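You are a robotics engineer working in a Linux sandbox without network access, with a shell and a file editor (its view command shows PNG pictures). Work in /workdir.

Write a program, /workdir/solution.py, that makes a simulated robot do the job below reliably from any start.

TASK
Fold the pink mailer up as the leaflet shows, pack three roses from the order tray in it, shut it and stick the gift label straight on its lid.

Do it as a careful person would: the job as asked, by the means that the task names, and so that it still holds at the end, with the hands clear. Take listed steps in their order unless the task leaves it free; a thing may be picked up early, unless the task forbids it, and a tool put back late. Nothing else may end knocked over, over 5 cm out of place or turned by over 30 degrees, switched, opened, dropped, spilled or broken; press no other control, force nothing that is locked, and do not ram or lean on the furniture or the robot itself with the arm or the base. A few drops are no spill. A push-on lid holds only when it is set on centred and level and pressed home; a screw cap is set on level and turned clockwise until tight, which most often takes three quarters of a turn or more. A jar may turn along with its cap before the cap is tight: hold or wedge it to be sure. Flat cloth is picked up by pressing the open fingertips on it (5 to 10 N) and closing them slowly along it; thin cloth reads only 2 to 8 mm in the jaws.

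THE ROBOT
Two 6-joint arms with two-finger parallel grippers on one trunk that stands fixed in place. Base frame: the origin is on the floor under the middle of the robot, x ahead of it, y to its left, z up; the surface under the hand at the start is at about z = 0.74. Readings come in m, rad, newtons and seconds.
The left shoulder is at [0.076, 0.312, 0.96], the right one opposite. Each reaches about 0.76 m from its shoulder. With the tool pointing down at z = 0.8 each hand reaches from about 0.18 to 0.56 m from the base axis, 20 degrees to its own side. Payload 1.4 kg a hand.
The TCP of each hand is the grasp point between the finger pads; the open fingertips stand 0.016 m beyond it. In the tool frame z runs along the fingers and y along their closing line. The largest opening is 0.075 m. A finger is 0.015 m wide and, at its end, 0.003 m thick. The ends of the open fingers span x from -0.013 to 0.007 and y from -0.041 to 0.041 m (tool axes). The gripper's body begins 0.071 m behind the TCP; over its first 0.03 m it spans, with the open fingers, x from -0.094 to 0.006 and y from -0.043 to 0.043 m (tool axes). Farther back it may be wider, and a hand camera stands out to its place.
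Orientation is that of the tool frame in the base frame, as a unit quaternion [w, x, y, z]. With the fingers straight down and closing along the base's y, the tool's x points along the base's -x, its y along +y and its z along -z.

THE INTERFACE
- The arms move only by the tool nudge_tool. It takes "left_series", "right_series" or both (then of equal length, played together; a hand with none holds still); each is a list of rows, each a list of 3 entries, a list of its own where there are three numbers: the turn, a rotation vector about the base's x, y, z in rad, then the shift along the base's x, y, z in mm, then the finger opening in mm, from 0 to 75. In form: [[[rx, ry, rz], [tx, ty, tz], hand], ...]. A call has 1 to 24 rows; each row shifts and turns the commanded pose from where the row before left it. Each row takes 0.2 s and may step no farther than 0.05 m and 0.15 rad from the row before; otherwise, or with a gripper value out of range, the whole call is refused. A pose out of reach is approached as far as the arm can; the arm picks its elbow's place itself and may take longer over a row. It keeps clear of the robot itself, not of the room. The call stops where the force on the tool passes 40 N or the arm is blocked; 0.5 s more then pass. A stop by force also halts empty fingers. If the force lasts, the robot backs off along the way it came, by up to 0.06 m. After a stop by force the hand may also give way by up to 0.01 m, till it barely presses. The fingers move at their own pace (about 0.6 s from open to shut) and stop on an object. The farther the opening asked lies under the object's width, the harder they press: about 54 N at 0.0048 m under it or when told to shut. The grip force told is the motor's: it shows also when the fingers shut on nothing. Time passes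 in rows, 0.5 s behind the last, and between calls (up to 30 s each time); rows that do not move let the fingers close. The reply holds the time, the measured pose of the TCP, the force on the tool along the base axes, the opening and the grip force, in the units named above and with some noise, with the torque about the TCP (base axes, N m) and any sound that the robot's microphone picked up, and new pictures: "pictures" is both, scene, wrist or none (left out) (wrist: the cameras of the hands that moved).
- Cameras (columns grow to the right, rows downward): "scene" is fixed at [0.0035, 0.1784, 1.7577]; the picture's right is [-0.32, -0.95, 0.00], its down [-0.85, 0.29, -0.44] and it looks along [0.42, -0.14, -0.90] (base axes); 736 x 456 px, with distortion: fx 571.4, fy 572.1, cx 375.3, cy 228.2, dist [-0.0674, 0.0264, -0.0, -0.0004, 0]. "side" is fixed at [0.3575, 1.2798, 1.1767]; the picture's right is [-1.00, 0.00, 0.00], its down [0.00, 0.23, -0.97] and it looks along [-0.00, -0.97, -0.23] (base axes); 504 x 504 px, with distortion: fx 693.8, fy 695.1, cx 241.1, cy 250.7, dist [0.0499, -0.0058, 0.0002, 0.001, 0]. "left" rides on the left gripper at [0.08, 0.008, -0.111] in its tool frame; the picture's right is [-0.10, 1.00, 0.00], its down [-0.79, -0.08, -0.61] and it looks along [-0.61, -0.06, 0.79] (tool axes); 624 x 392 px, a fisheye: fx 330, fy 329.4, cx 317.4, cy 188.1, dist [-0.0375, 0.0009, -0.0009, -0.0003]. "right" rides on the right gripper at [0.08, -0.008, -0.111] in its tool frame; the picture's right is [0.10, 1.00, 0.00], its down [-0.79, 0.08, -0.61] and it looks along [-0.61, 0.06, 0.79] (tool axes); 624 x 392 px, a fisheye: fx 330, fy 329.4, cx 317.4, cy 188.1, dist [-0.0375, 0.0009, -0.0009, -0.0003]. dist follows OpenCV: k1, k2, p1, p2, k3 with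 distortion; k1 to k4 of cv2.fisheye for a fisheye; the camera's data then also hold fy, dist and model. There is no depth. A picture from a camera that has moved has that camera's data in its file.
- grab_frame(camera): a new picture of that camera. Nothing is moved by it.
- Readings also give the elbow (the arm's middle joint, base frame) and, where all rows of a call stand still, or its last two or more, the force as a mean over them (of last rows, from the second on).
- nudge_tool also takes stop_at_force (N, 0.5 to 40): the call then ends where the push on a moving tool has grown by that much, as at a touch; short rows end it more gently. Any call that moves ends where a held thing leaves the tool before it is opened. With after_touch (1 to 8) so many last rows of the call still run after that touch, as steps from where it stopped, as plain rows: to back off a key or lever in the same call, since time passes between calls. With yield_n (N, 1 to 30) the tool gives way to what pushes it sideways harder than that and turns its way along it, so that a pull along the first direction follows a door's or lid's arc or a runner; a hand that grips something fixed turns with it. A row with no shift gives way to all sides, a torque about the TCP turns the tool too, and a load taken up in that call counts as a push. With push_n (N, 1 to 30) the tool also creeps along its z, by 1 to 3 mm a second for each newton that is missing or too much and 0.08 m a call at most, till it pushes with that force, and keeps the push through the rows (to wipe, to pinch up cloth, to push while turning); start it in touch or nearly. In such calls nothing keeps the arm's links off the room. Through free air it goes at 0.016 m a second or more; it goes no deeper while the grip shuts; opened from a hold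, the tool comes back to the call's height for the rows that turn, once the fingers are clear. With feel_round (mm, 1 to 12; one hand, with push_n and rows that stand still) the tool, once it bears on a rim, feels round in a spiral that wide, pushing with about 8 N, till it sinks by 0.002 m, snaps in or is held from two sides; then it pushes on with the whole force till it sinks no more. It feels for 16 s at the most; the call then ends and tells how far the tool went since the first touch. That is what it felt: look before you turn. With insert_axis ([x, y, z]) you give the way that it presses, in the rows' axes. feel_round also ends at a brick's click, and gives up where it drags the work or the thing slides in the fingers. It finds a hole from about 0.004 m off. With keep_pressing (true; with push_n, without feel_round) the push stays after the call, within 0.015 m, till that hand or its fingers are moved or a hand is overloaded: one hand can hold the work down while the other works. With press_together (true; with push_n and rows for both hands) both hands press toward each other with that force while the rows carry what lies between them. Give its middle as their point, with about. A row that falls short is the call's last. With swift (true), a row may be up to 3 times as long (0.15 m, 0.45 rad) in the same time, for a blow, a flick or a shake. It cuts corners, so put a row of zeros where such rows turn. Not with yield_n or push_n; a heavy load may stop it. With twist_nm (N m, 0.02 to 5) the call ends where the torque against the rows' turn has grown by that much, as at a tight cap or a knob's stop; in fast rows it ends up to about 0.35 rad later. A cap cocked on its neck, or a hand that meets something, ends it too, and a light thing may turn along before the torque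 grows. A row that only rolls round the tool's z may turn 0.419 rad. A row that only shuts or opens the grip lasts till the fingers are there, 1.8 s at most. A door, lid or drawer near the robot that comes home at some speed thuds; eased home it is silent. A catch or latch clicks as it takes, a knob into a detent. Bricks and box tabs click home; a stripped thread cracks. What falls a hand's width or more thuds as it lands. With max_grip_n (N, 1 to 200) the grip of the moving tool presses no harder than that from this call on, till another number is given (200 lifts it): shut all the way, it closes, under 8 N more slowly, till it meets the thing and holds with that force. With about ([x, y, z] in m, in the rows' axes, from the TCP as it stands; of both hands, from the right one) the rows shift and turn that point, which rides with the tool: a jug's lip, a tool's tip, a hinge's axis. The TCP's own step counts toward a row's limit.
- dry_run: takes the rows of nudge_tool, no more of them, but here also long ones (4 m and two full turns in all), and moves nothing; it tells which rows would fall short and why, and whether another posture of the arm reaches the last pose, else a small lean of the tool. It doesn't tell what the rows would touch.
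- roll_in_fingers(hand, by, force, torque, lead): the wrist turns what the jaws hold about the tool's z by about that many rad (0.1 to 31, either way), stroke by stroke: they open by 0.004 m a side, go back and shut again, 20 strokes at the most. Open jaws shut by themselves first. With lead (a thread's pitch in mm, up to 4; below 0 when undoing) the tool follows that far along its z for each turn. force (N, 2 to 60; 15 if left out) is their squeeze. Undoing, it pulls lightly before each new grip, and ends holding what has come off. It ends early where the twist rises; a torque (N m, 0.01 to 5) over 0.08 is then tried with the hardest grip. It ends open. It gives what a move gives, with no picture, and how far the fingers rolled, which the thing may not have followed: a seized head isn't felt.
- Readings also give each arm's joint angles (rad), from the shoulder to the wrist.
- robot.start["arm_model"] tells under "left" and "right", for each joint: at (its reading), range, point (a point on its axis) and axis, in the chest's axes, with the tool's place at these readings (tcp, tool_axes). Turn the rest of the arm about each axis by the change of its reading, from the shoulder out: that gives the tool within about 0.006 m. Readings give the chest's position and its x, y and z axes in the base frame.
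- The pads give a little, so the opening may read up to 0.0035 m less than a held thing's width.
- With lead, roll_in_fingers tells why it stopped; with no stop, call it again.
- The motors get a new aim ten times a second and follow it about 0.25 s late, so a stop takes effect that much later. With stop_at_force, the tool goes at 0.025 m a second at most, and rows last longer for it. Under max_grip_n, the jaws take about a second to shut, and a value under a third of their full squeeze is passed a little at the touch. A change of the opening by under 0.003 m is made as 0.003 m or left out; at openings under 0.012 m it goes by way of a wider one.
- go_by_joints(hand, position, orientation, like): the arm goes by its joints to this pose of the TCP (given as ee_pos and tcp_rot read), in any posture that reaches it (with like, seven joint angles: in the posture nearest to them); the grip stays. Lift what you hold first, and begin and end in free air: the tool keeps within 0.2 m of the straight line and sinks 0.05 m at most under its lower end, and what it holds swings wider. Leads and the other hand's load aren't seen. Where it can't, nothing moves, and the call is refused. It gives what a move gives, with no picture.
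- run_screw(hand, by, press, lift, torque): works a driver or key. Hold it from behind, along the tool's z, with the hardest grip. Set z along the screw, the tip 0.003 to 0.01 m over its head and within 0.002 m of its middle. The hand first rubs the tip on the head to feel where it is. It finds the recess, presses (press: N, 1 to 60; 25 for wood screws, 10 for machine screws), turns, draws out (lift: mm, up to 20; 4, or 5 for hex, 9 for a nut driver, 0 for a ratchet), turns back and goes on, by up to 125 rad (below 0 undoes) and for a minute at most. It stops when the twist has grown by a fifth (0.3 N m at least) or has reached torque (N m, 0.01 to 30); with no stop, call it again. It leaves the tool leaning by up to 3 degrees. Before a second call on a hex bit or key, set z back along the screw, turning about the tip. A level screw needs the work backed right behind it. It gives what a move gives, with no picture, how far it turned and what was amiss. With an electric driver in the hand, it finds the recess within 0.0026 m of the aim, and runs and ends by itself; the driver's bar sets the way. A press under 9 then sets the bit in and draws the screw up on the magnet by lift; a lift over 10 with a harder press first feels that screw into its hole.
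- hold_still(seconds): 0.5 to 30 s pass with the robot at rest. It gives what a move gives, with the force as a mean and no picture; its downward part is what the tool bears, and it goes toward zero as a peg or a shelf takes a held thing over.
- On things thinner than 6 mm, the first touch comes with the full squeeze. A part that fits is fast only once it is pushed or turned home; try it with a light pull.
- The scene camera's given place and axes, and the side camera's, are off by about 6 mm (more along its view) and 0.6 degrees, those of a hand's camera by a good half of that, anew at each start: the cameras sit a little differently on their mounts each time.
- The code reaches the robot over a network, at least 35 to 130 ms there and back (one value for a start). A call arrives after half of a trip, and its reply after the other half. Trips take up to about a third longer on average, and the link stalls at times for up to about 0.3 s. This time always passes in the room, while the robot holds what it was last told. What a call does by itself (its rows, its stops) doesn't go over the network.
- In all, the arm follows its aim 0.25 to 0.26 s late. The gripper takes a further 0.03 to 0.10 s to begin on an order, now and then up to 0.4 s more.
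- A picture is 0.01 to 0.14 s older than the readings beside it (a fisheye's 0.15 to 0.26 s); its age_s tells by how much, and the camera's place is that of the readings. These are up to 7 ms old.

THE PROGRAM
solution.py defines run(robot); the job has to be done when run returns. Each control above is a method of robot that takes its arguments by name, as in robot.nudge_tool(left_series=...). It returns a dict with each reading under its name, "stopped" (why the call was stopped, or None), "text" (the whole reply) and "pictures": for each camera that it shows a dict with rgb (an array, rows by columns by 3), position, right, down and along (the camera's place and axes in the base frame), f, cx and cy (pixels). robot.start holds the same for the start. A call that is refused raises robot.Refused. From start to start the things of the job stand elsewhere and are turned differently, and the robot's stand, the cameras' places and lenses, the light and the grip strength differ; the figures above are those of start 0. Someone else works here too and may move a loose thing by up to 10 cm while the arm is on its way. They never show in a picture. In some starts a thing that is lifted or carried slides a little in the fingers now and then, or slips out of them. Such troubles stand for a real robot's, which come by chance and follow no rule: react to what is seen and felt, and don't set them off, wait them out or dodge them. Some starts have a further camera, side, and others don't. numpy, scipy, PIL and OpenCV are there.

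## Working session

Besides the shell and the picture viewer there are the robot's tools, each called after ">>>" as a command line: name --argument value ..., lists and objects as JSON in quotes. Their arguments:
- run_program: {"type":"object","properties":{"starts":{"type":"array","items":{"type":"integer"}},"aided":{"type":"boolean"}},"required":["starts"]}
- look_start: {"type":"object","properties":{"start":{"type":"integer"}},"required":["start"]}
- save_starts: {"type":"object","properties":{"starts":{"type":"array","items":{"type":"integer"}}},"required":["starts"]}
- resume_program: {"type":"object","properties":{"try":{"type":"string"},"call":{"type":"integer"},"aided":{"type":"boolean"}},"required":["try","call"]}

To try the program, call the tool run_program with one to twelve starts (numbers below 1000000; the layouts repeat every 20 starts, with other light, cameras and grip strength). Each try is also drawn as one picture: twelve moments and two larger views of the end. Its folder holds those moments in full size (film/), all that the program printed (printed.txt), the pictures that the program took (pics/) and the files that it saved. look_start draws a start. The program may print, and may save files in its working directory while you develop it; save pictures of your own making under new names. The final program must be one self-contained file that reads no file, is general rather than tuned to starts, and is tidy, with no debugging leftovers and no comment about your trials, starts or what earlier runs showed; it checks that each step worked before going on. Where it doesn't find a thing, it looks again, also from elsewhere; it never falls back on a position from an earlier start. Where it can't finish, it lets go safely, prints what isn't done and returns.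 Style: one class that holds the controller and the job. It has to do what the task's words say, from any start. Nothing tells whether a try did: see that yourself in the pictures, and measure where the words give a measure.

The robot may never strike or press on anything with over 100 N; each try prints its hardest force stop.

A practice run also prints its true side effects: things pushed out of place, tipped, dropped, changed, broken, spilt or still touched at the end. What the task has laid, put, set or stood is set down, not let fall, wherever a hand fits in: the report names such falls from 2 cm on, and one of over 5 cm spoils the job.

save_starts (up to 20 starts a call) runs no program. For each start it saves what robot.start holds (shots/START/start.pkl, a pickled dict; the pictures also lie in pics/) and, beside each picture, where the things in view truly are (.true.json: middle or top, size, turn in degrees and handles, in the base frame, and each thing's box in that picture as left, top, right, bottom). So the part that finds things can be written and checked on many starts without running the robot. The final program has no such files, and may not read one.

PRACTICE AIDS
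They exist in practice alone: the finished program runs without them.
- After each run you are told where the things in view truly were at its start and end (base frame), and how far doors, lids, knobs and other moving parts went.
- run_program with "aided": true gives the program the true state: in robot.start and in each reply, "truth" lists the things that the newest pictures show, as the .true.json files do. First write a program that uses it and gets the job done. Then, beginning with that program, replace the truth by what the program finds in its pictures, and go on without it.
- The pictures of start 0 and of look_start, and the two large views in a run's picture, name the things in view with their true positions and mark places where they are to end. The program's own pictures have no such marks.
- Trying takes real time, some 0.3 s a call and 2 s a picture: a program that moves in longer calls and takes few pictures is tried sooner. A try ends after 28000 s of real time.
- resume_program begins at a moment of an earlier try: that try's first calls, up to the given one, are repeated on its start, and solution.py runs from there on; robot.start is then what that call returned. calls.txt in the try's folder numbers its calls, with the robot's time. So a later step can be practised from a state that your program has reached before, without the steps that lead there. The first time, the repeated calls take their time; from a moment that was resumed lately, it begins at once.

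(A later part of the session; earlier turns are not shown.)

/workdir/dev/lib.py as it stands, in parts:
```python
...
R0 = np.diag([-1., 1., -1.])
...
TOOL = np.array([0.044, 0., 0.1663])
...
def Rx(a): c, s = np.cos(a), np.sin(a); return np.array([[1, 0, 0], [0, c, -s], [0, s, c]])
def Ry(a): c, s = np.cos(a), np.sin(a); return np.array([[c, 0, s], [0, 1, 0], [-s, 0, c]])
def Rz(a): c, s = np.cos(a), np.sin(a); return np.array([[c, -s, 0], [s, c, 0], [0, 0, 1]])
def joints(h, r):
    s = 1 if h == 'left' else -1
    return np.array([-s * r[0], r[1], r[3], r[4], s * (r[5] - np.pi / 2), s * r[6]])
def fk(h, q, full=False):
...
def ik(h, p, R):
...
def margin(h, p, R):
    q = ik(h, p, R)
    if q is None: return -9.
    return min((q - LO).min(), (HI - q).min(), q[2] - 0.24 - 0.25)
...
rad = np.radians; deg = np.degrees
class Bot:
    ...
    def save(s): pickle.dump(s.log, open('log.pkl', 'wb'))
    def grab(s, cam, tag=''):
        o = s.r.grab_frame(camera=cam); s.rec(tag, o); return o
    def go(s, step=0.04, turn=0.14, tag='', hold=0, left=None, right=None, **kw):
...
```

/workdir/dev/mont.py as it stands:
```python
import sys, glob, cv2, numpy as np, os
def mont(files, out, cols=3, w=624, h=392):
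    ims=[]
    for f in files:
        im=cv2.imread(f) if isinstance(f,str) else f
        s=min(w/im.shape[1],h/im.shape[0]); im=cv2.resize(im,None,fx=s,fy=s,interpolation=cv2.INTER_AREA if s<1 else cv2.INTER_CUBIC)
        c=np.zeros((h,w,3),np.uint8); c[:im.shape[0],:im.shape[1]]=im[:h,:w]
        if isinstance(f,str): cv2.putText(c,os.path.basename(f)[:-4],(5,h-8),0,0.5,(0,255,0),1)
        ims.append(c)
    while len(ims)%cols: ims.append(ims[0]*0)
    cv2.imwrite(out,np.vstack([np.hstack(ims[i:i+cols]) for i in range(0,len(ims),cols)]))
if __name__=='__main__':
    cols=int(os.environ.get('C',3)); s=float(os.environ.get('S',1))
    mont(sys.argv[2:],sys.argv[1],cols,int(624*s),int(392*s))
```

```bash
cd /workdir; d=$(ls -d runs/* | tail -1); paste - - < $d/printed.txt | sed 's/right //; s/gap=0.075//; s/ p=\[[^]]*\]//; s/dr=\[[^]]*\]//' | tr -s ' ' | cut -c1-200
```

```text
 1 a t=1.4 dp=[-10. 0.1 4.2] F=[-5.2, -1.5, -1.8] 	 dq mrad [ 7. -22. 25. 16. 9. -14.]
 2 still t=2.2 dp=[-7.7 1. 4.4] F=[-4.4, -1.9, -0.5] 	 dq mrad [ 7. -21. 18. 11. 7. -12.]
 3 still t=3.0 dp=[-7.7 1. 4.4] F=[-5.0, -1.6, -1.6] 	 dq mrad [ 7. -21. 18. 11. 7. -12.]
 4 still t=3.7 dp=[-7.7 1. 4.4] F=[-4.8, -2.3, -0.6] 	 dq mrad [ 7. -21. 18. 11. 7. -12.]
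 5 ax0 1 t=4.5 dp=[-5.2 3. 5.7] F=[-5.2, -2.4, -0.4] 	 dq mrad [ 9. -23. 17. 1. 7. -13.]
 6 ax0 1 t=5.3 dp=[-3.1 3.3 5.3] F=[-5.1, -1.9, -1.6] 	 dq mrad [ 6. -24. 18. -8. 7. -10.]
 7 ax0 1 t=6.1 dp=[-2.4 4.1 4. ] F=[-6.5, -1.9, -0.5] 	 dq mrad [ 7. -21. 19. -13. 7. -12.]
 8 ax0 1 t=6.9 dp=[-2.3 4.2 4.3] F=[-5.3, -1.7, -1.3] 	 dq mrad [ 7. -23. 20. -15. 7. -11.]
 9 ax0 1 t=7.7 dp=[-2.8 4.5 4.6] F=[-6.3, -2.7, -0.8] 	 dq mrad [ 8. -25. 24. -15. 7. -13.]
 10 ax0 -1 t=8.4 dp=[1.6 4.7 4.1] F=[-0.4, -0.2, 0.6] 	 dq mrad [ 4. -7. -8. -4. 7. -7.]
 11 ax0 -1 t=9.2 dp=[0.2 3. 0.1] F=[3.5, 1.2, 0.8] 	 dq mrad [ 3. 9. -14. 8. 7. -3.]
 12 ax0 -1 t=10.0 dp=[-1.1 1.3 -5.3] F=[4.4, 1.9, 0.7] 	 dq mrad [ 1. 25. -17. 11. 7. -1.]
 13 ax0 -1 t=10.8 dp=[-1.7 -0.5 -8.5] F=[6.1, 2.8, 0.8] 	 dq mrad [ -1. 31. -13. 11. 7. 3.]
 14 ax0 -1 t=11.6 dp=[ 0. -1.5 -7.4] F=[5.2, 2.1, 0.9] 	 dq mrad [ -5. 30. -15. 11. 7. 7.]
 15 ax0 -1 t=12.4 dp=[-0.6 -1.8 -7.5] F=[5.6, 1.3, 0.4] 	 dq mrad [ -6. 28. -12. 9. 7. 9.]
 16 ax0 -1 t=13.2 dp=[-0.2 -2.3 -7.2] F=[5.0, 2.2, 0.0] 	 dq mrad [ -7. 27. -12. 9. 7. 11.]
 17 ax0 -1 t=13.9 dp=[-0.9 -2.6 -6.8] F=[5.3, 2.0, -0.1] 	 dq mrad [-6. 25. -9. 8. 7. 11.]
 18 ax0 -1 t=14.8 dp=[ 0.3 -1.3 -6.1] F=[5.6, 1.7, -0.2] 	 dq mrad [ -6. 27. -14. 10. 7. 11.]
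 19 ax0 -1 t=15.6 dp=[ 0. -2.2 -6.4] F=[5.3, 2.7, -0.1] 	 dq mrad [ -6. 25. -11. 10. 7. 12.]
 20 ax0 1 t=16.4 dp=[-3.9 -2.1 -6.7] F=[0.3, 0.9, -0.9] 	 dq mrad [-2. 11. 12. -1. 7. 6.]
 21 ax0 1 t=17.2 dp=[-5.6 -1.6 -4.8] F=[-2.0, -1.2, -2.0] 	 dq mrad [ 1. -1. 26. -7. 7. 3.]
 22 ax0 1 t=18.0 dp=[-3. 1.2 0.3] F=[-4.5, -2.2, -1.5] 	 dq mrad [ 3. -15. 23. -15. 7. -1.]
 23 ax0 1 t=18.8 dp=[-2.8 2.5 4.5] F=[-5.3, -2.5, -0.8] 	 dq mrad [ 5. -26. 24. -16. 7. -6.]
 24 ax0 1 t=19.5 dp=[-3.2 4.1 4.6] F=[-6.0, -1.5, -0.1] 	 dq mrad [ 9. -26. 23. -15. 7. -10.]
 25 ax1 1 t=20.3 dp=[-2.5 1.1 4.5] F=[-5.7, -2.2, -1.5] 	 dq mrad [ 2. -27. 24. -13. 7. -2.]
 26 ax1 1 t=21.1 dp=[-2.1 -0.7 4.1] F=[-6.3, -3.5, -1.2] 	 dq mrad [ -2. -28. 27. -16. 7. 6.]
 27 ax1 1 t=21.9 dp=[-0.3 -2.5 4.1] F=[-5.2, -2.6, -0.9] 	 dq mrad [ -7. -25. 26. -16. 7. 10.]
 28 ax1 1 t=22.7 dp=[-0.7 -2.3 4.4] F=[-5.5, -3.1, -1.4] 	 dq mrad [ -6. -27. 26. -16. 7. 11.]
 29 ax1 1 t=23.5 dp=[ 0.4 -2.5 3.5] F=[-5.7, -3.2, -1.1] 	 dq mrad [ -7. -23. 25. -17. 7. 12.]
 30 ax1 -1 t=24.2 dp=[0.7 1.2 3.4] F=[-4.0, -2.2, -1.0] 	 dq mrad [ -1. -15. 10. -11. 7. 4.]
 31 ax1 -1 t=25.0 dp=[1.5 3.9 3.5] F=[0.7, 0.2, -0.5] 	 dq mrad [ 4. -6. -4. -5. 7. -4.]
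 32 ax1 -1 t=25.8 dp=[0. 6.2 1.8] F=[3.0, 3.1, 0.6] 	 dq mrad [ 10. 2. -11. 0. 7. -10.]
 33 ax1 -1 t=26.6 dp=[-2.2 5. -1.7] F=[3.4, 2.3, 0.8] 	 dq mrad [ 9. 10. -9. 6. 7. -15.]
 34 ax1 -1 t=27.4 dp=[-2.9 4.4 -4. ] F=[4.3, 2.8, 0.8] 	 dq mrad [ 9. 18. -10. 9. 7. -14.]
 35 ax1 -1 t=28.2 dp=[-3.6 3.8 -7.2] F=[4.9, 3.1, -0.8] 	 dq mrad [ 8. 26. -7. 7. 7. -13.]
 36 ax1 -1 t=29.0 dp=[-2.6 3.2 -7.4] F=[6.1, 3.4, 0.9] 	 dq mrad [ 5. 28. -11. 7. 7. -11.]
 37 ax1 -1 t=29.8 dp=[-3.8 4.3 -7.1] F=[5.1, 3.4, 0.2] 	 dq mrad [ 9. 25. -7. 7. 7. -14.]
 38 ax1 -1 t=30.5 dp=[-3.6 4.1 -7.1] F=[5.2, 2.7, 0.3] 	 dq mrad [ 9. 25. -7. 6. 7. -16.]
 39 ax1 -1 t=31.3 dp=[-2.6 4.4 -7. ] F=[5.2, 2.7, 0.0] 	 dq mrad [ 9. 27. -12. 7. 7. -14.]
 40 ax1 1 t=32.1 dp=[-3. 0.9 -7.2] F=[3.2, 1.5, 0.2] 	 dq mrad [ 2. 20. -0. 3. 7. -5.]
 41 ax1 1 t=32.9 dp=[-4.4 -2. -7.2] F=[-0.3, 0.2, -1.0] 	 dq mrad [-3. 13. 12. -0. 7. 3.]
 42 ax1 1 t=33.7 dp=[-4.8 -4.4 -7. ] F=[-2.6, -1.2, -2.8] 	 dq mrad [-7. 5. 24. -5. 7. 10.]
 43 ax1 1 t=34.5 dp=[-3.5 -3.7 -4.8] F=[-2.5, -1.4, -0.9] 	 dq mrad [ -6. -2. 24. -10. 7. 11.]
 44 ax1 1 t=35.3 dp=[-1.7 -2.7 -2. ] F=[-2.6, -1.7, -0.5] 	 dq mrad [ -5. -10. 25. -15. 7. 11.]
 45 ax2 1 t=36.0 dp=[-2.4 -2.6 -3.6] F=[-2.7, -2.3, -0.9] 	 dq mrad [ -5. -7. 27. -15. 7. 9.]
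 46 ax2 1 t=36.8 dp=[-1.6 -2. -3.6] F=[-2.9, -2.5, -2.4] 	 dq mrad [ -5. -4. 22. -15. 7. 9.]
 47 ax2 1 t=37.6 dp=[-2.4 -2.7 -5.4] F=[-2.3, -2.2, -1.8] 	 dq mrad [ -5. -1. 26. -16. 7. 9.]
 48 ax2 1 t=38.4 dp=[-1.4 -2.3 -5.8] F=[-2.6, -2.3, -2.1] 	 dq mrad [ -5. 1. 24. -18. 7. 9.]
 49 ax2 1 t=39.2 dp=[-2.2 -2.8 -7.6] F=[-1.7, -1.7, -1.4] 	 dq mrad [ -5. 3. 28. -21. 7. 9.]
 50 ax2 -1 t=40.0 dp=[-2.5 -2.9 -3.7] F=[-2.5, -0.8, -2.1] 	 dq mrad [-5. 1. 15. -4. 7. 9.]
 51 ax2 -1 t=40.9 dp=[-2.1 -2.4 0.1] F=[0.4, -1.7, -0.2] 	 dq mrad [-5. -1. 3. 8. 7. 7.]
 52 ax2 -1 t=41.6 dp=[ 0.4 -1. 3.3] F=[1.8, 0.3, 1.3] 	 dq mrad [-5. -4. -6. 11. 7. 7.]
 53 ax2 -1 t=42.4 dp=[ 2.1 -0.1 6.3] F=[2.2, 0.2, 1.7] 	 dq mrad [ -5. -7. -16. 13. 7. 9.]
 54 ax2 -1 t=43.2 dp=[ 1.8 -0.5 6.4] F=[3.0, 0.1, 1.2] 	 dq mrad [ -5. -10. -12. 13. 7. 9.]
 55 ax2 -1 t=44.0 dp=[2.4 0. 8.4] F=[1.5, 0.1, 1.9] 	 dq mrad [ -5. -11. -16. 13. 7. 7.]
 56 ax2 -1 t=44.8 dp=[ 1.9 -0.2 8.6] F=[1.5, 0.2, 0.6] 	 dq mrad [ -5. -14. -10. 13. 7. 7.]
 57 ax2 -1 t=45.6 dp=[ 3.5 0.6 11.1] F=[1.0, -0.1, 2.2] 	 dq mrad [ -5. -18. -17. 13. 7. 7.]
 58 ax2 -1 t=46.4 dp=[ 2.6 0.3 11.5] F=[0.4, -0.3, 2.0] 	 dq mrad [ -5. -22. -13. 12. 7. 7.]
 59 ax2 -1 t=47.1 dp=[ 2.9 0.4 12.2] F=[-0.1, -0.7, 2.1] 	 dq mrad [ -5. -25. -12. 12. 7. 7.]
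 60 ax2 1 t=47.9 dp=[3.2 0.5 8. ] F=[-0.5, -1.0, 1.6] 	 dq mrad [ -5. -21. -2. -4. 7. 7.]
 61 ax2 1 t=48.7 dp=[2.8 0.4 4.2] F=[-1.6, -2.0, -0.7] 	 dq mrad [ -5. -17. 8. -15. 7. 7.]
 62 ax2 1 t=49.5 dp=[ 0.5 -1.1 0.6] F=[-2.2, -1.9, -1.2] 	 dq mrad [ -5. -13. 18. -17. 7. 7.]
 63 ax2 1 t=50.3 dp=[-1.9 -2.2 -2.6] F=[-4.2, -3.0, 0.1] 	 dq mrad [ -5. -10. 28. -19. 7. 7.]
 64 ax2 1 t=51.1 dp=[-1.8 -2.2 -3.7] F=[-3.2, -2.0, -1.7] 	 dq mrad [ -5. -8. 27. -21. 7. 9.]
 65 far t=52.5 dp=[-0.7 -3.2 4.2] F=[0.9, 1.1, 1.0] 	 dq mrad [ -5. -4. -12. 26. 5. 35.]
 66 still t=53.2 dp=[0. 1.7 3.6] F=[0.1, 1.4, 0.6] 	 dq mrad [ 2. -2. -12. 10. 5. 10.]
 67 back t=54.6 dp=[ 2.9 6.9 -3. ] F=[-2.7, -1.2, -0.7] 	 dq mrad [ 7. -8. 21. -43. 2. -38.]
 68 still t=55.4 dp=[-1.2 1.6 -1.7] F=[-3.7, -2.4, -1.8] 	 dq mrad [ 2. -7. 18. -17. 2. -14.]
 69 far t=56.8 dp=[0.8 1.1 6.9] F=[-0.4, 1.4, 1.8] 	 dq mrad [ 0. -2. -26. 27. 4. 31.]
 70 still t=57.6 dp=[1.1 5.4 5.7] F=[0.4, 0.6, 0.5] 	 dq mrad [ 6. -2. -22. 12. 4. 7.]
 71 back t=59.0 dp=[ 2.3 6.1 -3.4] F=[-1.5, -1.7, -1.1] 	 dq mrad [ 7. -8. 21. -41. -0. -38.]
 72 still t=59.8 dp=[-1.9 0.7 -2. ] F=[-4.5, -2.5, -1.9] 	 dq mrad [ 2. -8. 20. -15. -0. -14.]
 73 far t=61.2 dp=[-2. -2.3 3.8] F=[1.8, 2.4, 0.0] 	 dq mrad [ 0. -4. -10. 24. 4. 31.]
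 74 still t=61.9 dp=[-1.5 2.1 2.8] F=[2.7, 2.0, 0.5] 	 dq mrad [ 6. -2. -8. 8. 4. 7.]
 75 back t=63.3 dp=[ 1.3 4.4 -3.5] F=[-1.7, -1.5, -0.6] 	 dq mrad [ 5. -8. 25. -38. -0. -35.]
 76 still t=64.1 dp=[-2.9 -1.6 -2.2] F=[-3.0, -2.4, -1.0] 	 dq mrad [ -2. -8. 23. -10. -0. -10.]
 77 farslow t=68.7 dp=[ 1.5 -1.3 3.5] F=[2.9, 2.2, 0.3] 	 dq mrad [ -5. -4. -10. 13. 4. 14.]
 78 still t=69.5 dp=[ 1.6 -0.5 3.5] F=[1.6, 0.8, 1.0] 	 dq mrad [-5. -4. -8. 10. 4. 8.]
 79 backslow t=74.1 dp=[-3.5 3.3 -1.9] F=[-3.7, -0.9, -1.8] 	 dq mrad [ 10. -8. 21. -15. -0. -19.]
 80 still t=74.9 dp=[-4.6 2.6 -1.5] F=[-3.9, -2.6, -1.0] 	 dq mrad [ 10. -8. 20. -10. -0. -14.]
 81 farslow t=79.5 dp=[1.9 0.4 3.8] F=[1.9, 1.5, 0.9] 	 dq mrad [ -3. -4. -12. 12. 4. 12.]
 82 still t=80.3 dp=[1.6 0.4 3.2] F=[2.3, 1.8, 1.0] 	 dq mrad [-3. -4. -8. 8. 4. 8.]
 83 backslow t=84.8 dp=[-3. 2.3 -2.4] F=[-4.4, -1.6, -0.8] 	 dq mrad [ 7. -8. 23. -17. -0. -17.]
 84 still t=85.6 dp=[-4.3 1.5 -2.2] F=[-3.7, -0.9, -1.5] 	 dq mrad [ 7. -8. 23. -12. -0. -12.]
 dq mrad [ 7. -8. 23. -12. -0. -12.]	
```

```bash
cd /workdir; cat > dev/e3.py <<'E'
def run(robot):
    b = Bot(robot); A = np.array
    m = [t for t in robot.start['truth'] if t['name'] == 'pink mailer'][0]; c = A(m['centre'])
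    rng = np.random.default_rng(1)
    park = {'left': (A([0.28, 0.42, 0.97]), R0, 0), 'right': (A([0.28, -0.42, 0.97]), R0, 0)}
    b.go(**park)
    for h in ('right', 'left'):
        P = []
        while len(P) < 20:
            R = Rz(rng.uniform(-3, 3)) @ Ry(rng.uniform(-0.4, 0.6)) @ Rx(rng.uniform(-0.6, 0.6)) @ R0
            look = R @ A([-0.3, 0, 0.95])
            cam = c + rng.uniform(-0.05, 0.05, 3) * [1, 1, 0] - look * rng.uniform(0.2, 0.36)
            p = cam - R @ A([0.08, 0, -0.111])
            W = p - R @ TOOL
            if margin(h, p, R) < 0.12 or p[2] < 0.82 or max(p[0], W[0], cam[0]) > c[0] + 0.13 or min(p[0], W[0], cam[0]) < 0.2: continue
            P.append((p, R, ik(h, p, R)))
        q = joints(h, b.o[h + '_joint angles'])
        while P:
            i = int(np.argmin([np.abs(x[2] - q).max() for x in P])); p, R, q1 = P.pop(i)
            b.go(**{h: [(*fk(h, q + (q1 - q) * t), 0) for t in (0.33, 0.66, 1)]}, hold=4, pictures='wrist', tag='cal')
            q = q1
        q1 = ik(h, *park[h][:2])
        b.go(**{h: [(*fk(h, q + (q1 - q) * t), 0) for t in (0.33, 0.66, 1)]})
    b.grab('scene')
    b.save()
E
cat dev/lib.py dev/e3.py > solution.py
```

```text
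(no output)
```

>>> run_program --starts '[5,17,15]' --aided true

```text
start 5: the program ran to its end; ended at 116 s after 45 calls; force stops 0; side effects: none; picture: runs/004_start5/film.png
truly, at the start (base frame, m): pink mailer middle [0.375, -0.074, 0.741], turned -93.0 degrees; rose middle [0.431, 0.299, 0.769], turned -173.0 degrees; pink mailer inside top [0.379, -0.075, 0.743], turned -93.0 degrees; rose middle [0.396, 0.232, 0.769], turned 117.0 degrees; rose middle [0.507, 0.288, 0.769], turned -103.0 degrees; gift label middle [0.42, -0.405, 0.815], turned -66.0 degrees; pink mailer front wall middle [0.293, -0.07, 0.741], turned to -0.0 degrees (shut 90.0, open 0.0); pink mailer right front ear middle [0.288, -0.178, 0.741], turned to -0.0 degrees (shut 90.0, open 0.0); pink mailer right outer wall middle [0.369, -0.191, 0.741], turned to 0.0 degrees (shut 90.0, open 0.0); pink mailer right wall top middle [0.367, -0.223, 0.741], turned to -0.0 degrees (shut 90.0, open 0.0); pink mailer right inner wall middle [0.365, -0.254, 0.741], turned to -0.0 degrees (shut 90.0, open 0.0); pink mailer back wall middle [0.458, -0.079, 0.741], turned to -0.0 degrees (shut 90.0, open 0.0); pink mailer right back ear middle [0.45, -0.187, 0.741], turned to 0.0 degrees (shut 90.0, open 0.0); pink mailer left front ear middle [0.3, 0.038, 0.741], turned to -0.0 degrees (shut 90.0, open 0.0); pink mailer left outer wall middle [0.381, 0.043, 0.741], turned to 0.0 degrees (shut 90.0, open 0.0); pink mailer left wall top middle [0.383, 0.074, 0.741], turned to -0.0 degrees (shut 90.0, open 0.0)
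truly, at the end (base frame, m): pink mailer middle [0.375, -0.074, 0.741], turned -93.0 degrees; rose middle [0.431, 0.299, 0.769], turned -173.0 degrees; pink mailer inside top [0.379, -0.075, 0.743], turned -93.0 degrees; rose middle [0.396, 0.232, 0.769], turned 117.0 degrees; rose middle [0.507, 0.288, 0.769], turned -103.0 degrees; gift label middle [0.42, -0.405, 0.815], turned -66.0 degrees; label feeder middle [0.461, -0.387, 0.777], turned -66.0 degrees; pink mailer right inner wall middle [0.365, -0.254, 0.741], turned to -0.0 degrees (shut 90.0, open 0.0); order tray middle [0.441, 0.28, 0.746], turned -63.0 degrees; pink mailer right wall top middle [0.367, -0.223, 0.741], turned to -0.0 degrees (shut 90.0, open 0.0); pink mailer right front ear middle [0.288, -0.178, 0.741], turned to -0.0 degrees (shut 90.0, open 0.0); pink mailer right outer wall middle [0.369, -0.191, 0.741], turned to 0.0 degrees (shut 90.0, open 0.0); pink mailer right back ear middle [0.45, -0.187, 0.741], turned to 0.0 degrees (shut 90.0, open 0.0); pink mailer left inner wall middle [0.385, 0.106, 0.741], turned to -0.0 degrees (shut 90.0, open 0.0); pink mailer front wall middle [0.293, -0.07, 0.741], turned to -0.0 degrees (shut 90.0, open 0.0); pink mailer right lid wing middle [0.534, -0.181, 0.741], turned to 0.0 degrees (shut 90.0, open 0.0)
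truly, parts that move: pink mailer front wall turns from 90 (shut) to 0 (open) degrees: -0 at the start, -0 to -0 on the way, -0 at the end; pink mailer right front ear turns from 90 (shut) to 0 (open) degrees: -0 at the start, -0 to -0 on the way, -0 at the end; pink mailer right outer wall turns from 90 (shut) to 0 (open) degrees: 0 at the start, 0 to 0 on the way, 0 at the end; pink mailer right wall top turns from 90 (shut) to 0 (open) degrees: -0 at the start, -0 to -0 on the way, -0 at the end; pink mailer right inner wall turns from 90 (shut) to 0 (open) degrees: -0 at the start, -0 to -0 on the way, -0 at the end; pink mailer back wall turns from 90 (shut) to 0 (open) degrees: -0 at the start, -0 to -0 on the way, -0 at the end; pink mailer right back ear turns from 90 (shut) to 0 (open) degrees: 0 at the start, 0 to 0 on the way, 0 at the end; pink mailer left front ear turns from 90 (shut) to 0 (open) degrees: -0 at the start, -0 to -0 on the way, -0 at the end
 right t=62.3 p=[ 0.2783 -0.4237  0.961 ] dp=[-1.7 -3.7 -9. ] dr=[-0.6  1.3  1.9] F=[-0.3, 0.0, -1.6] gap=0.0
 23 cal left t=66.1 p=[0.4021 0.0584 0.9255] dp=[0.3 1.8 3.8] dr=[ 0.1 -1.4 -0.3] F=[-5.8, 2.5, -1.6] gap=0.0
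 24 cal left t=68.7 p=[ 0.3427 -0.0655  0.8672] dp=[ 0.5 -3.7 12.2] dr=[-1.4 -0.3  0.7] F=[1.2, -1.3, 2.6] gap=0.0
 25 cal left t=70.7 p=[ 0.3592 -0.0382  0.884 ] dp=[ 1.8 -0.1 -5.7] dr=[0.2 1.1 0.8] F=[3.1, -2.4, 0.9] gap=0.0
 26 cal left t=72.7 p=[ 0.3174 -0.0173  0.9046] dp=[ 0.8 -0.3 -5.4] dr=[0.7 1.5 0.7] F=[3.0, -4.9, 0.7] gap=0.0
 27 cal left t=75.3 p=[ 0.3655 -0.039   0.8932] dp=[0.4 1.5 4. ] dr=[-1.2  0.4  0.7] F=[-2.5, 4.8, -0.5] gap=0.0
 28 cal left t=77.3 p=[ 0.3874 -0.0456  0.9432] dp=[ -1.1  -0.7 -11.1] dr=[0.9 0.2 0.2] F=[0.1, -0.1, -1.7] gap=0.0
 29 cal left t=79.9 p=[ 0.3336 -0.0516  0.8832] dp=[-1.3 -0.9 -7.1] dr=[1.4 0.5 0.3] F=[3.0, -4.7, -0.1] gap=0.0
 30 cal left t=81.8 p=[ 0.3798 -0.062   0.8376] dp=[-3.   3.4  4. ] dr=[ 1.  -0.2 -0.6] F=[-2.6, 2.5, 0.3] gap=0.0
 31 cal left t=83.8 p=[ 0.3265 -0.0513  0.8418] dp=[ 0.  -0.3 -5.7] dr=[ 0.8  1.2 -0.5] F=[2.4, -4.5, -1.0] gap=0.0
 32 cal left t=88.2 p=[0.3698 0.0042 0.9586] dp=[-0.2 -1.6  4. ] dr=[-0.7 -0.7 -0.9] F=[-4.0, 3.4, -2.7] gap=0.0
 33 cal left t=90.8 p=[ 0.3844 -0.0281  0.8363] dp=[ 3.  -1.2 10.5] dr=[-0.3 -1.1 -0.8] F=[-0.2, -0.6, 1.5] gap=0.0
 34 cal left t=93.4 p=[ 0.3389 -0.0448  0.8371] dp=[ 3.7 -1.5 -6.2] dr=[ 0.1  0.6 -0.6] F=[2.4, -2.3, -0.3] gap=0.0
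 35 cal left t=95.4 p=[ 0.3718 -0.0225  0.8523] dp=[-0.9  3.1 -8.9] dr=[ 1.3  0.4 -0.6] F=[-0.3, 2.2, -1.9] gap=0.0
 36 cal left t=98.0 p=[0.3655 0.0182 0.8799] dp=[ 1.1  0.7 -6.9] dr=[ 1.6  0.7 -0.6] F=[4.8, -2.4, -0.7] gap=0.0
 37 cal left t=100.0 p=[0.3475 0.0674 0.918 ] dp=[ 6.9 -1.5 -5.3] dr=[ 0.8 -0.1  0.3] F=[3.9, -2.3, -0.1] gap=0.0
 38 cal left t=102.0 p=[0.3037 0.0306 0.9434] dp=[ 1.7 -0.  -0.8] dr=[ 0.2  0.9 -0.6] F=[3.3, -1.5, 0.9] gap=0.0
 39 cal left t=104.6 p=[0.3587 0.0565 0.9356] dp=[0.5 0.3 0.5] dr=[ 0.7 -1.1 -0.3] F=[-5.1, 1.1, -1.5] gap=0.0
 40 cal left t=107.2 p=[0.4067 0.0101 0.8296] dp=[-1.6  2.2  5.8] dr=[-0.3  0.7 -0.1] F=[-4.5, 2.5, 0.9] gap=0.0
 41 cal left t=109.8 p=[ 0.4123 -0.0236  0.8492] dp=[ 4.3 -0.3  9.6] dr=[-1.  -0.6  0.9] F=[-7.0, 3.7, -1.0] gap=0.0
 42 cal left t=112.8 p=[0.3009 0.0215 0.8923] dp=[ 1.6 -1.9 -1.6] dr=[ 0.7  1.2 -0.4] F=[2.7, -1.7, -0.7] gap=0.0
 43  left t=115.8 p=[0.2869 0.4156 0.9695] dp=[ 6.9 -4.4 -0.5] dr=[ 0.  -2.2  3.4] F=[-4.0, -2.0, -1.9] gap=0.0

start 17: the program ran to its end; ended at 115 s after 45 calls; force stops 0; side effects: none; picture: runs/004_start17/film.png
truly, at the start (base frame, m): pink mailer middle [0.417, 0.001, 0.741], turned -61.0 degrees; rose middle [0.578, 0.388, 0.769], turned 84.0 degrees; pink mailer inside top [0.421, 0.003, 0.743], turned -61.0 degrees; rose middle [0.521, 0.438, 0.769], turned 14.0 degrees; rose middle [0.55, 0.317, 0.769], turned 154.0 degrees; gift label middle [0.474, -0.327, 0.815], turned -88.0 degrees; label feeder middle [0.52, -0.326, 0.777], turned -88.0 degrees; pink mailer right front ear middle [0.4, -0.134, 0.741], turned to -0.0 degrees (shut 90.0, open 0.0); pink mailer right inner wall middle [0.506, -0.156, 0.741], turned to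 -0.0 degrees (shut 90.0, open 0.0); pink mailer right wall top middle [0.49, -0.129, 0.741], turned to -0.0 degrees (shut 90.0, open 0.0); order tray middle [0.557, 0.383, 0.746], turned -166.0 degrees; pink mailer left inner wall middle [0.328, 0.158, 0.741], turned to -0.0 degrees (shut 90.0, open 0.0); pink mailer right outer wall middle [0.475, -0.101, 0.741], turned to 0.0 degrees (shut 90.0, open 0.0); pink mailer front wall middle [0.346, -0.04, 0.741], turned to -0.0 degrees (shut 90.0, open 0.0)
truly, at the end (base frame, m): pink mailer middle [0.417, 0.001, 0.741], turned -61.0 degrees; rose middle [0.578, 0.388, 0.769], turned 84.0 degrees; pink mailer inside top [0.421, 0.003, 0.743], turned -61.0 degrees; rose middle [0.521, 0.438, 0.769], turned 14.0 degrees; rose middle [0.55, 0.317, 0.769], turned 154.0 degrees; gift label middle [0.474, -0.327, 0.815], turned -88.0 degrees; label feeder middle [0.52, -0.326, 0.777], turned -88.0 degrees; pink mailer left inner wall middle [0.328, 0.158, 0.741], turned to -0.0 degrees (shut 90.0, open 0.0); order tray middle [0.557, 0.383, 0.746], turned -166.0 degrees; pink mailer left wall top middle [0.344, 0.13, 0.741], turned to -0.0 degrees (shut 90.0, open 0.0); pink mailer right front ear middle [0.4, -0.134, 0.741], turned to -0.0 degrees (shut 90.0, open 0.0); pink mailer left back ear middle [0.434, 0.135, 0.741], turned to 0.0 degrees (shut 90.0, open 0.0); pink mailer left outer wall middle [0.36, 0.103, 0.741], turned to 0.0 degrees (shut 90.0, open 0.0); pink mailer left lid wing middle [0.512, 0.167, 0.741], turned to 0.0 degrees (shut 90.0, open 0.0); pink mailer right inner wall middle [0.506, -0.156, 0.741], turned to -0.0 degrees (shut 90.0, open 0.0); pink mailer left front ear middle [0.293, 0.055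, 0.741], turned to -0.0 degrees (shut 90.0, open 0.0)
truly, parts that move: pink mailer right front ear turns from 90 (shut) to 0 (open) degrees: -0 at the start, -0 to -0 on the way, -0 at the end; pink mailer right inner wall turns from 90 (shut) to 0 (open) degrees: -0 at the start, -0 to -0 on the way, -0 at the end; pink mailer right wall top turns from 90 (shut) to 0 (open) degrees: -0 at the start, -0 to -0 on the way, -0 at the end; pink mailer left inner wall turns from 90 (shut) to 0 (open) degrees: -0 at the start, -0 to -0 on the way, -0 at the end; pink mailer right outer wall turns from 90 (shut) to 0 (open) degrees: 0 at the start, 0 to 0 on the way, 0 at the end; pink mailer front wall turns from 90 (shut) to 0 (open) degrees: -0 at the start, -0 to -0 on the way, -0 at the end; pink mailer left wall top turns from 90 (shut) to 0 (open) degrees: -0 at the start, -0 to -0 on the way, -0 at the end; pink mailer left back ear turns from 90 (shut) to 0 (open) degrees: 0 at the start, 0 to 0 on the way, 0 at the end
F=[-2.9, -4.1, -0.8] gap=0.0
 22  right t=59.8 p=[ 0.284  -0.4258  0.9677] dp=[ 4.  -5.8 -2.3] dr=[-0.8  0.1  1.6] F=[2.3, -1.3, 0.4] gap=0.0
 23 cal left t=63.0 p=[0.3782 0.1486 0.922 ] dp=[-4.4  4.7 -1.3] dr=[ 0.6  0.  -0.5] F=[-3.7, 1.0, -0.5] gap=0.0
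 24 cal left t=66.2 p=[0.4201 0.0518 0.8316] dp=[-3.3  3.7  5.8] dr=[-0.3  0.7  1. ] F=[-4.0, 2.6, 0.0] gap=0.0
 25 cal left t=68.7 p=[0.4114 0.0842 0.9436] dp=[ -0.6   3.4 -11. ] dr=[0.3 1.9 1.1] F=[-0.8, 1.4, -1.8] gap=0.0
 26 cal left t=71.3 p=[0.3807 0.02   0.8561] dp=[-3.5  6.8  1.1] dr=[1.  0.3 1.2] F=[-4.0, 3.7, -0.7] gap=0.0
 27 cal left t=73.2 p=[0.4013 0.0372 0.8835] dp=[ 1.9  0.3 -6.2] dr=[0.4 1.2 1.1] F=[4.6, -2.4, 0.8] gap=0.0
 28 cal left t=75.2 p=[0.3575 0.0584 0.906 ] dp=[-1.1  0.4 -4. ] dr=[0.3 1.3 1. ] F=[3.5, -2.3, 1.5] gap=0.0
 29 cal left t=77.8 p=[0.4058 0.0368 0.8904] dp=[-1.3  2.3  1.2] dr=[-1.2  0.1  1. ] F=[-3.3, 4.5, -0.1] gap=0.0
 30 cal left t=80.4 p=[ 0.3623 -0.0617  0.8693] dp=[-1.3  2.3  4.7] dr=[-1.3  0.   0.9] F=[-2.6, 7.2, -1.4] gap=0.0
 31 cal left t=82.9 p=[0.3669 0.0269 0.8402] dp=[-1.6  2.9 -7.3] dr=[1.3 0.9 0.5] F=[2.4, -3.5, -0.7] gap=0.0
 32 cal left t=86.7 p=[ 0.4007 -0.0118  0.8792] dp=[-3.6 -3.1  6.1] dr=[-0.9 -0.2 -1.2] F=[-6.8, 5.4, -0.7] gap=0.0
 33 cal left t=89.9 p=[0.3724 0.0291 0.8358] dp=[-4.8 -2.6 -7.5] dr=[ 0.6  1.6 -1.4] F=[3.8, -4.8, -0.1] gap=0.0
 34 cal left t=91.8 p=[0.4142 0.0503 0.8609] dp=[-0.5  0.9 -0.3] dr=[ 0.5 -0.5 -0.7] F=[-3.7, 2.4, -1.7] gap=0.0
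 35 cal left t=94.4 p=[0.3448 0.1044 0.9436] dp=[ 0.8 -1.2 -0.6] dr=[ 1.3  0.2 -0.7] F=[2.9, -1.6, 1.0] gap=0.0
 36 cal left t=97.0 p=[0.3964 0.1318 0.9368] dp=[-3.8  0.6  1.7] dr=[ 0.9 -0.7 -0.8] F=[-4.7, 0.3, -0.2] gap=0.0
 37 cal left t=99.5 p=[0.4445 0.0845 0.8306] dp=[-5.8  1.6  6.8] dr=[-0.4  0.2 -0.2] F=[-4.9, 2.0, 0.8] gap=0.0
 38 cal left t=102.1 p=[0.4394 0.1227 0.8594] dp=[-0.5 -1.2 -8.5] dr=[ 1.   0.1 -1. ] F=[2.4, -0.7, -1.5] gap=0.0
 39 cal left t=104.9 p=[0.3848 0.0893 0.9177] dp=[ 1.3  0.9 -2.1] dr=[-0.5  1.6  0.9] F=[3.8, -1.3, -0.1] gap=0.0
 40 cal left t=106.8 p=[0.3419 0.1007 0.8903] dp=[ 0.6  2.3 -3.6] dr=[0.7 1.  1.3] F=[3.6, -0.6, -0.2] gap=0.0
 41 cal left t=109.4 p=[ 0.3028 -0.0032  0.8896] dp=[-1.7  1.   4. ] dr=[-1.1  0.3  0.8] F=[-2.5, 3.0, 0.0] gap=0.0
 42 cal left t=112.0 p=[0.4522 0.0539 0.8424] dp=[2.2 2.2 2.8] dr=[ 0.7 -0.8  0.7] F=[-7.2, 2.3, 0.5] gap=0.0
 43  left t=115.0 p=[0.2847 0.4154 0.9709] dp=[ 4.7 -4.6  0.9] dr=[-1.   0.1  2.1] F=[2.4, 0.7, 1.6] gap=0.0

start 15: the program ran to its end; ended at 115 s after 45 calls; force stops 0; side effects: none; picture: runs/004_start15/film.png
truly, at the start (base frame, m): pink mailer middle [0.311, -0.086, 0.741], turned -92.0 degrees; rose middle [0.402, 0.22, 0.769], turned 173.0 degrees; pink mailer inside top [0.315, -0.086, 0.743], turned -92.0 degrees; rose middle [0.405, 0.296, 0.769], turned 103.0 degrees; rose middle [0.334, 0.323, 0.769], turned 33.0 degrees; gift label middle [0.405, -0.322, 0.815], turned -101.0 degrees; pink mailer back wall middle [0.394, -0.089, 0.741], turned to -0.0 degrees (shut 90.0, open 0.0); pink mailer front wall middle [0.229, -0.084, 0.741], turned to -0.0 degrees (shut 90.0, open 0.0); pink mailer right outer wall middle [0.308, -0.203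, 0.741], turned to 0.0 degrees (shut 90.0, open 0.0); pink mailer right back ear middle [0.389, -0.197, 0.741], turned to 0.0 degrees (shut 90.0, open 0.0); pink mailer right front ear middle [0.227, -0.192, 0.741], turned to -0.0 degrees (shut 90.0, open 0.0); pink mailer right wall top middle [0.307, -0.235, 0.741], turned to -0.0 degrees (shut 90.0, open 0.0); pink mailer left inner wall middle [0.317, 0.094, 0.741], turned to -0.0 degrees (shut 90.0, open 0.0); pink mailer left outer wall middle [0.315, 0.031, 0.741], turned to 0.0 degrees (shut 90.0, open 0.0); pink mailer left wall top middle [0.316, 0.063, 0.741], turned to -0.0 degrees (shut 90.0, open 0.0); pink mailer right inner wall middle [0.306, -0.266, 0.741], turned to -0.0 degrees (shut 90.0, open 0.0)
truly, at the end (base frame, m): pink mailer middle [0.311, -0.086, 0.741], turned -92.0 degrees; rose middle [0.402, 0.22, 0.769], turned 173.0 degrees; pink mailer inside top [0.315, -0.086, 0.743], turned -92.0 degrees; rose middle [0.405, 0.296, 0.769], turned 103.0 degrees; rose middle [0.334, 0.323, 0.769], turned 33.0 degrees; gift label middle [0.405, -0.322, 0.815], turned -101.0 degrees; label feeder middle [0.449, -0.33, 0.777], turned -101.0 degrees; pink mailer right inner wall middle [0.306, -0.266, 0.741], turned to -0.0 degrees (shut 90.0, open 0.0); order tray middle [0.387, 0.283, 0.746], turned -147.0 degrees; pink mailer right wall top middle [0.307, -0.235, 0.741], turned to -0.0 degrees (shut 90.0, open 0.0); pink mailer right outer wall middle [0.308, -0.203, 0.741], turned to 0.0 degrees (shut 90.0, open 0.0); pink mailer right front ear middle [0.227, -0.192, 0.741], turned to -0.0 degrees (shut 90.0, open 0.0); pink mailer right back ear middle [0.389, -0.197, 0.741], turned to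 0.0 degrees (shut 90.0, open 0.0); pink mailer right lid wing middle [0.473, -0.189, 0.741], turned to 0.0 degrees (shut 90.0, open 0.0); pink mailer left inner wall middle [0.317, 0.094, 0.741], turned to -0.0 degrees (shut 90.0, open 0.0); pink mailer front wall middle [0.229, -0.084, 0.741], turned to -0.0 degrees (shut 90.0, open 0.0)
truly, parts that move: pink mailer back wall turns from 90 (shut) to 0 (open) degrees: -0 at the start, -0 to -0 on the way, -0 at the end; pink mailer front wall turns from 90 (shut) to 0 (open) degrees: -0 at the start, -0 to -0 on the way, -0 at the end; pink mailer right outer wall turns from 90 (shut) to 0 (open) degrees: 0 at the start, 0 to 0 on the way, 0 at the end; pink mailer right back ear turns from 90 (shut) to 0 (open) degrees: 0 at the start, 0 to 0 on the way, 0 at the end; pink mailer right front ear turns from 90 (shut) to 0 (open) degrees: -0 at the start, -0 to -0 on the way, -0 at the end; pink mailer right wall top turns from 90 (shut) to 0 (open) degrees: -0 at the start, -0 to -0 on the way, -0 at the end; pink mailer left inner wall turns from 90 (shut) to 0 (open) degrees: -0 at the start, -0 to -0 on the way, -0 at the end; pink mailer left outer wall turns from 90 (shut) to 0 (open) degrees: 0 at the start, 0 to 0 on the way, 0 at the end
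t t=61.4 p=[ 0.2811 -0.4201  0.9678] dp=[ 1.1 -0.1 -2.2] dr=[-0.6  1.3  1.8] F=[3.7, -1.5, 1.2] gap=0.0
 23 cal left t=65.2 p=[0.3348 0.0504 0.9231] dp=[-3.   5.8  1.4] dr=[ 0.7 -0.7 -0.2] F=[-5.6, 2.2, -0.4] gap=0.0
 24 cal left t=67.7 p=[ 0.2752 -0.0672  0.8594] dp=[-3.   6.6  4.4] dr=[-0.1  0.8  0.5] F=[-4.1, 5.7, 0.1] gap=0.0
 25 cal left t=69.7 p=[ 0.2967 -0.0531  0.8842] dp=[ 3.3 -3.  -5.5] dr=[-0.4  0.5  0.9] F=[2.4, -5.3, 0.2] gap=0.0
 26 cal left t=71.7 p=[ 0.2538 -0.0258  0.9044] dp=[ 1.2  3.2 -5.6] dr=[0.7 1.1 0.5] F=[2.2, -3.8, 0.6] gap=0.0
 27 cal left t=73.6 p=[ 0.2875 -0.0441  0.8726] dp=[ 1.  -0.4  9.2] dr=[-1.2  0.4  0.5] F=[0.7, 0.2, 1.6] gap=0.0
 28 cal left t=76.2 p=[ 0.2868 -0.0751  0.8808] dp=[-0.7  2.2  4.5] dr=[-0.2 -0.7  0.2] F=[-4.1, 3.8, -0.5] gap=0.0
 29 cal left t=78.8 p=[ 0.3206 -0.0801  0.8454] dp=[ 1.8 -2.7 11.8] dr=[-0.6 -0.9  0.4] F=[-0.8, -1.0, 1.6] gap=0.0
 30 cal left t=80.7 p=[ 0.2795 -0.0636  0.8625] dp=[ 2.9 -3.8 -3.7] dr=[-0.5  0.5  0.7] F=[2.7, -2.9, -1.2] gap=0.0
 31 cal left t=83.3 p=[ 0.3021 -0.0502  0.8922] dp=[1.  2.3 3. ] dr=[-0.9  0.6 -0.1] F=[-1.4, 4.6, -1.0] gap=0.0
 32 cal left t=85.3 p=[ 0.3239 -0.0551  0.9439] dp=[ -0.6   1.8 -10.4] dr=[1.4 0.2 0.4] F=[-1.0, 0.8, -2.2] gap=0.0
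 33 cal left t=87.2 p=[ 0.3244 -0.0761  0.9316] dp=[4.  4.4 4.6] dr=[-0.1 -0.8 -0.2] F=[-2.4, 6.7, -1.9] gap=0.0
 34 cal left t=90.4 p=[ 0.2976 -0.095   0.8796] dp=[-0.7  0.7  6.5] dr=[-0.4 -0.7 -0.7] F=[-4.7, 6.2, -1.1] gap=0.0
 35 cal left t=93.0 p=[ 0.3046 -0.0086  0.9514] dp=[-1.4 -2.4 -3.2] dr=[ 0.4  0.6 -0.9] F=[3.9, -4.1, 1.1] gap=0.0
 36 cal left t=95.5 p=[ 0.3202 -0.0409  0.8351] dp=[ 2.8 -2.   9.3] dr=[-0.6 -1.4 -0.7] F=[0.3, -0.7, 1.3] gap=0.0
 37 cal left t=98.7 p=[0.2822 0.056  0.9189] dp=[ 5.6 -0.9 -4.4] dr=[ 0.7 -0.8 -0.8] F=[4.0, -1.0, 0.9] gap=0.0
 38 cal left t=100.7 p=[0.2948 0.0124 0.8882] dp=[-5.6  6.9  1.4] dr=[ 0.1  0.6 -0.1] F=[-3.4, 3.7, -1.3] gap=0.0
 39 cal left t=103.3 p=[0.2946 0.0448 0.9306] dp=[ 0.4  0.6 -4.5] dr=[ 1.2  0.1 -0.6] F=[2.9, -2.4, 0.6] gap=0.0
 40 cal left t=105.8 p=[0.3406 0.0021 0.8247] dp=[-3.7  6.2  0.9] dr=[0.4 0.3 0. ] F=[-2.8, 2.4, 1.2] gap=0.0
 41 cal left t=108.4 p=[ 0.3075 -0.0813  0.8157] dp=[ -7.1  11.5 -18.9] dr=[ 2.5  2.  -0.6] F=[0.6, 0.1, -2.5] gap=0.0
 42 cal left t=111.0 p=[ 0.3447 -0.0326  0.8429] dp=[0.7 2.7 3.3] dr=[ 0.3 -1.3  0.4] F=[-4.8, 3.3, -0.1] gap=0.0
 43  left t=114.5 p=[0.2905 0.4186 0.9695] dp=[10.5 -1.4 -0.5] dr=[-0.3 -1.1  1.7] F=[2.3, 1.1, 0.5] gap=0.0
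```

```bash
cd /workdir; ls runs
```

```text
002_start5
003_start5
004_start15
004_start17
004_start5
```

```bash
cd /workdir; cat > dev/vis.py <<'E'
from scipy.optimize import least_squares
def cam_pose(pic): return np.array(pic['position'], float), Rot.from_matrix(np.array([pic['right'], pic['down'], pic['along']], float).T).as_matrix()
def project(pic, X):
    d = pic['dist']; x, y, z = X[..., 0], X[..., 1], X[..., 2]
    if pic['model'] == 'fisheye':
        r = np.hypot(x, y) + 1e-12; t = np.arctan2(r, z); t2 = t * t
        k = t * (1 + t2 * (d[0] + t2 * (d[1] + t2 * (d[2] + t2 * d[3])))) / r
        a, b = x * k, y * k
    else:
        a, b = x / z, y / z; r2 = a * a + b * b; k = 1 + r2 * (d[0] + r2 * (d[1] + r2 * d[4]))
        a, b = a * k + 2 * d[2] * a * b + d[3] * (r2 + 2 * a * a), b * k + d[2] * (r2 + 2 * b * b) + 2 * d[3] * a * b
    return np.stack([pic['f'] * a + pic['cx'], pic['fy'] * b + pic['cy']], -1)
def true_pose(truth):
    T = {t['name']: t for t in truth}; m = T['pink mailer']
    K = {'front wall': (-54, 0), 'back wall': (54, 0), 'left outer wall': (0, 88.3), 'right outer wall': (0, -88.3)}
    if all(abs(t.get('now', 0)) < 2 for t in truth):
        K.update({'left inner wall': (0, 152.1), 'right inner wall': (0, -152.1), 'left wall top': (0, 145.3), 'right wall top': (0, -145.3), 'left front ear': (-83.3, 85), 'right front ear': (-83.3, -85), 'left back ear': (83.3, 85), 'right back ear': (83.3, -85), 'lid': (111.3, 0)})
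    a = [(0, 0)]; b = [m['centre'][:2]]
    for k, v in K.items():
        if 'pink mailer ' + k in T: a.append(v); b.append(T['pink mailer ' + k]['pivot'][:2])
    a = np.array(a) / 1000 @ [1, 1j]; b = np.array(b) @ [1, 1j]
    y0 = rad(m['yaw'] + 90)
    y = np.angle(np.sum((b - b.mean()) * np.conj(a - a.mean())) + 0.003 * np.exp(1j * y0))
    c = b.mean() - a.mean() * np.exp(1j * y)
    return np.array([c.real, c.imag, 0.74]), y
E
cat > tmp/rect.py <<'E'
exec(open('dev/lib.py').read()); exec(open('dev/vis.py').read())
import json
acc=[]
U,V=np.meshgrid(np.arange(280,-130,-0.5),np.arange(230,-230,-0.5),indexing='ij')
for i in (13,11,12,17):
    s=pickle.load(open(f'shots/{i}/start.pkl','rb')); pic=s['pictures']['scene']
    c,y=true_pose(json.load(open(f'shots/{i}/pics/000_scene.true.json'))['things']); acc.append((pic,c,y))
for r in (5,17,15):
    L=pickle.load(open(f'runs/004_start{r}/log.pkl','rb')); acc.append((L[-1]['pictures']['scene'],*true_pose(L[-1]['truth'])))
ims=[]
for pic,c,y in acc:
    X=np.stack([U/1000,V/1000,U*0+0.003],-1)@Rz(y).T+c; p,R=cam_pose(pic)
    uv=project(pic,(X-p)@R).astype(np.float32)
    ims.append(cv2.remap(pic['rgb'],uv[...,0],uv[...,1],cv2.INTER_CUBIC).astype(np.float32))
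f=lambda im: np.clip((im[...,0]+im[...,2]-2*im[...,1])/(im.sum(-1)+30),0,0.15).astype(np.float32)
ref=f(ims[0]); out=[]
for im in ims+[i[:,::-1].copy() for i in ims]:
    W=np.eye(3,dtype=np.float32)
    for g in (61,15,5): _,W=cv2.findTransformECC(ref,f(im),W,cv2.MOTION_HOMOGRAPHY,(3,30,1e-5),None,g)
    out.append(cv2.warpPerspective(im,W,ref.shape[::-1],flags=cv2.INTER_CUBIC|cv2.WARP_INVERSE_MAP))
cv2.imwrite('tmp/a.png',np.clip(np.mean(out,0)*1.3,0,255).astype(np.uint8)[:,:,::-1])
E
python3 tmp/rect.py; cd runs/004_start5/pics; python3 /workdir/dev/mont.py /workdir/tmp/b.png $(ls *_right.png | sed -n '2,10p')
```

```text
(no output)
```

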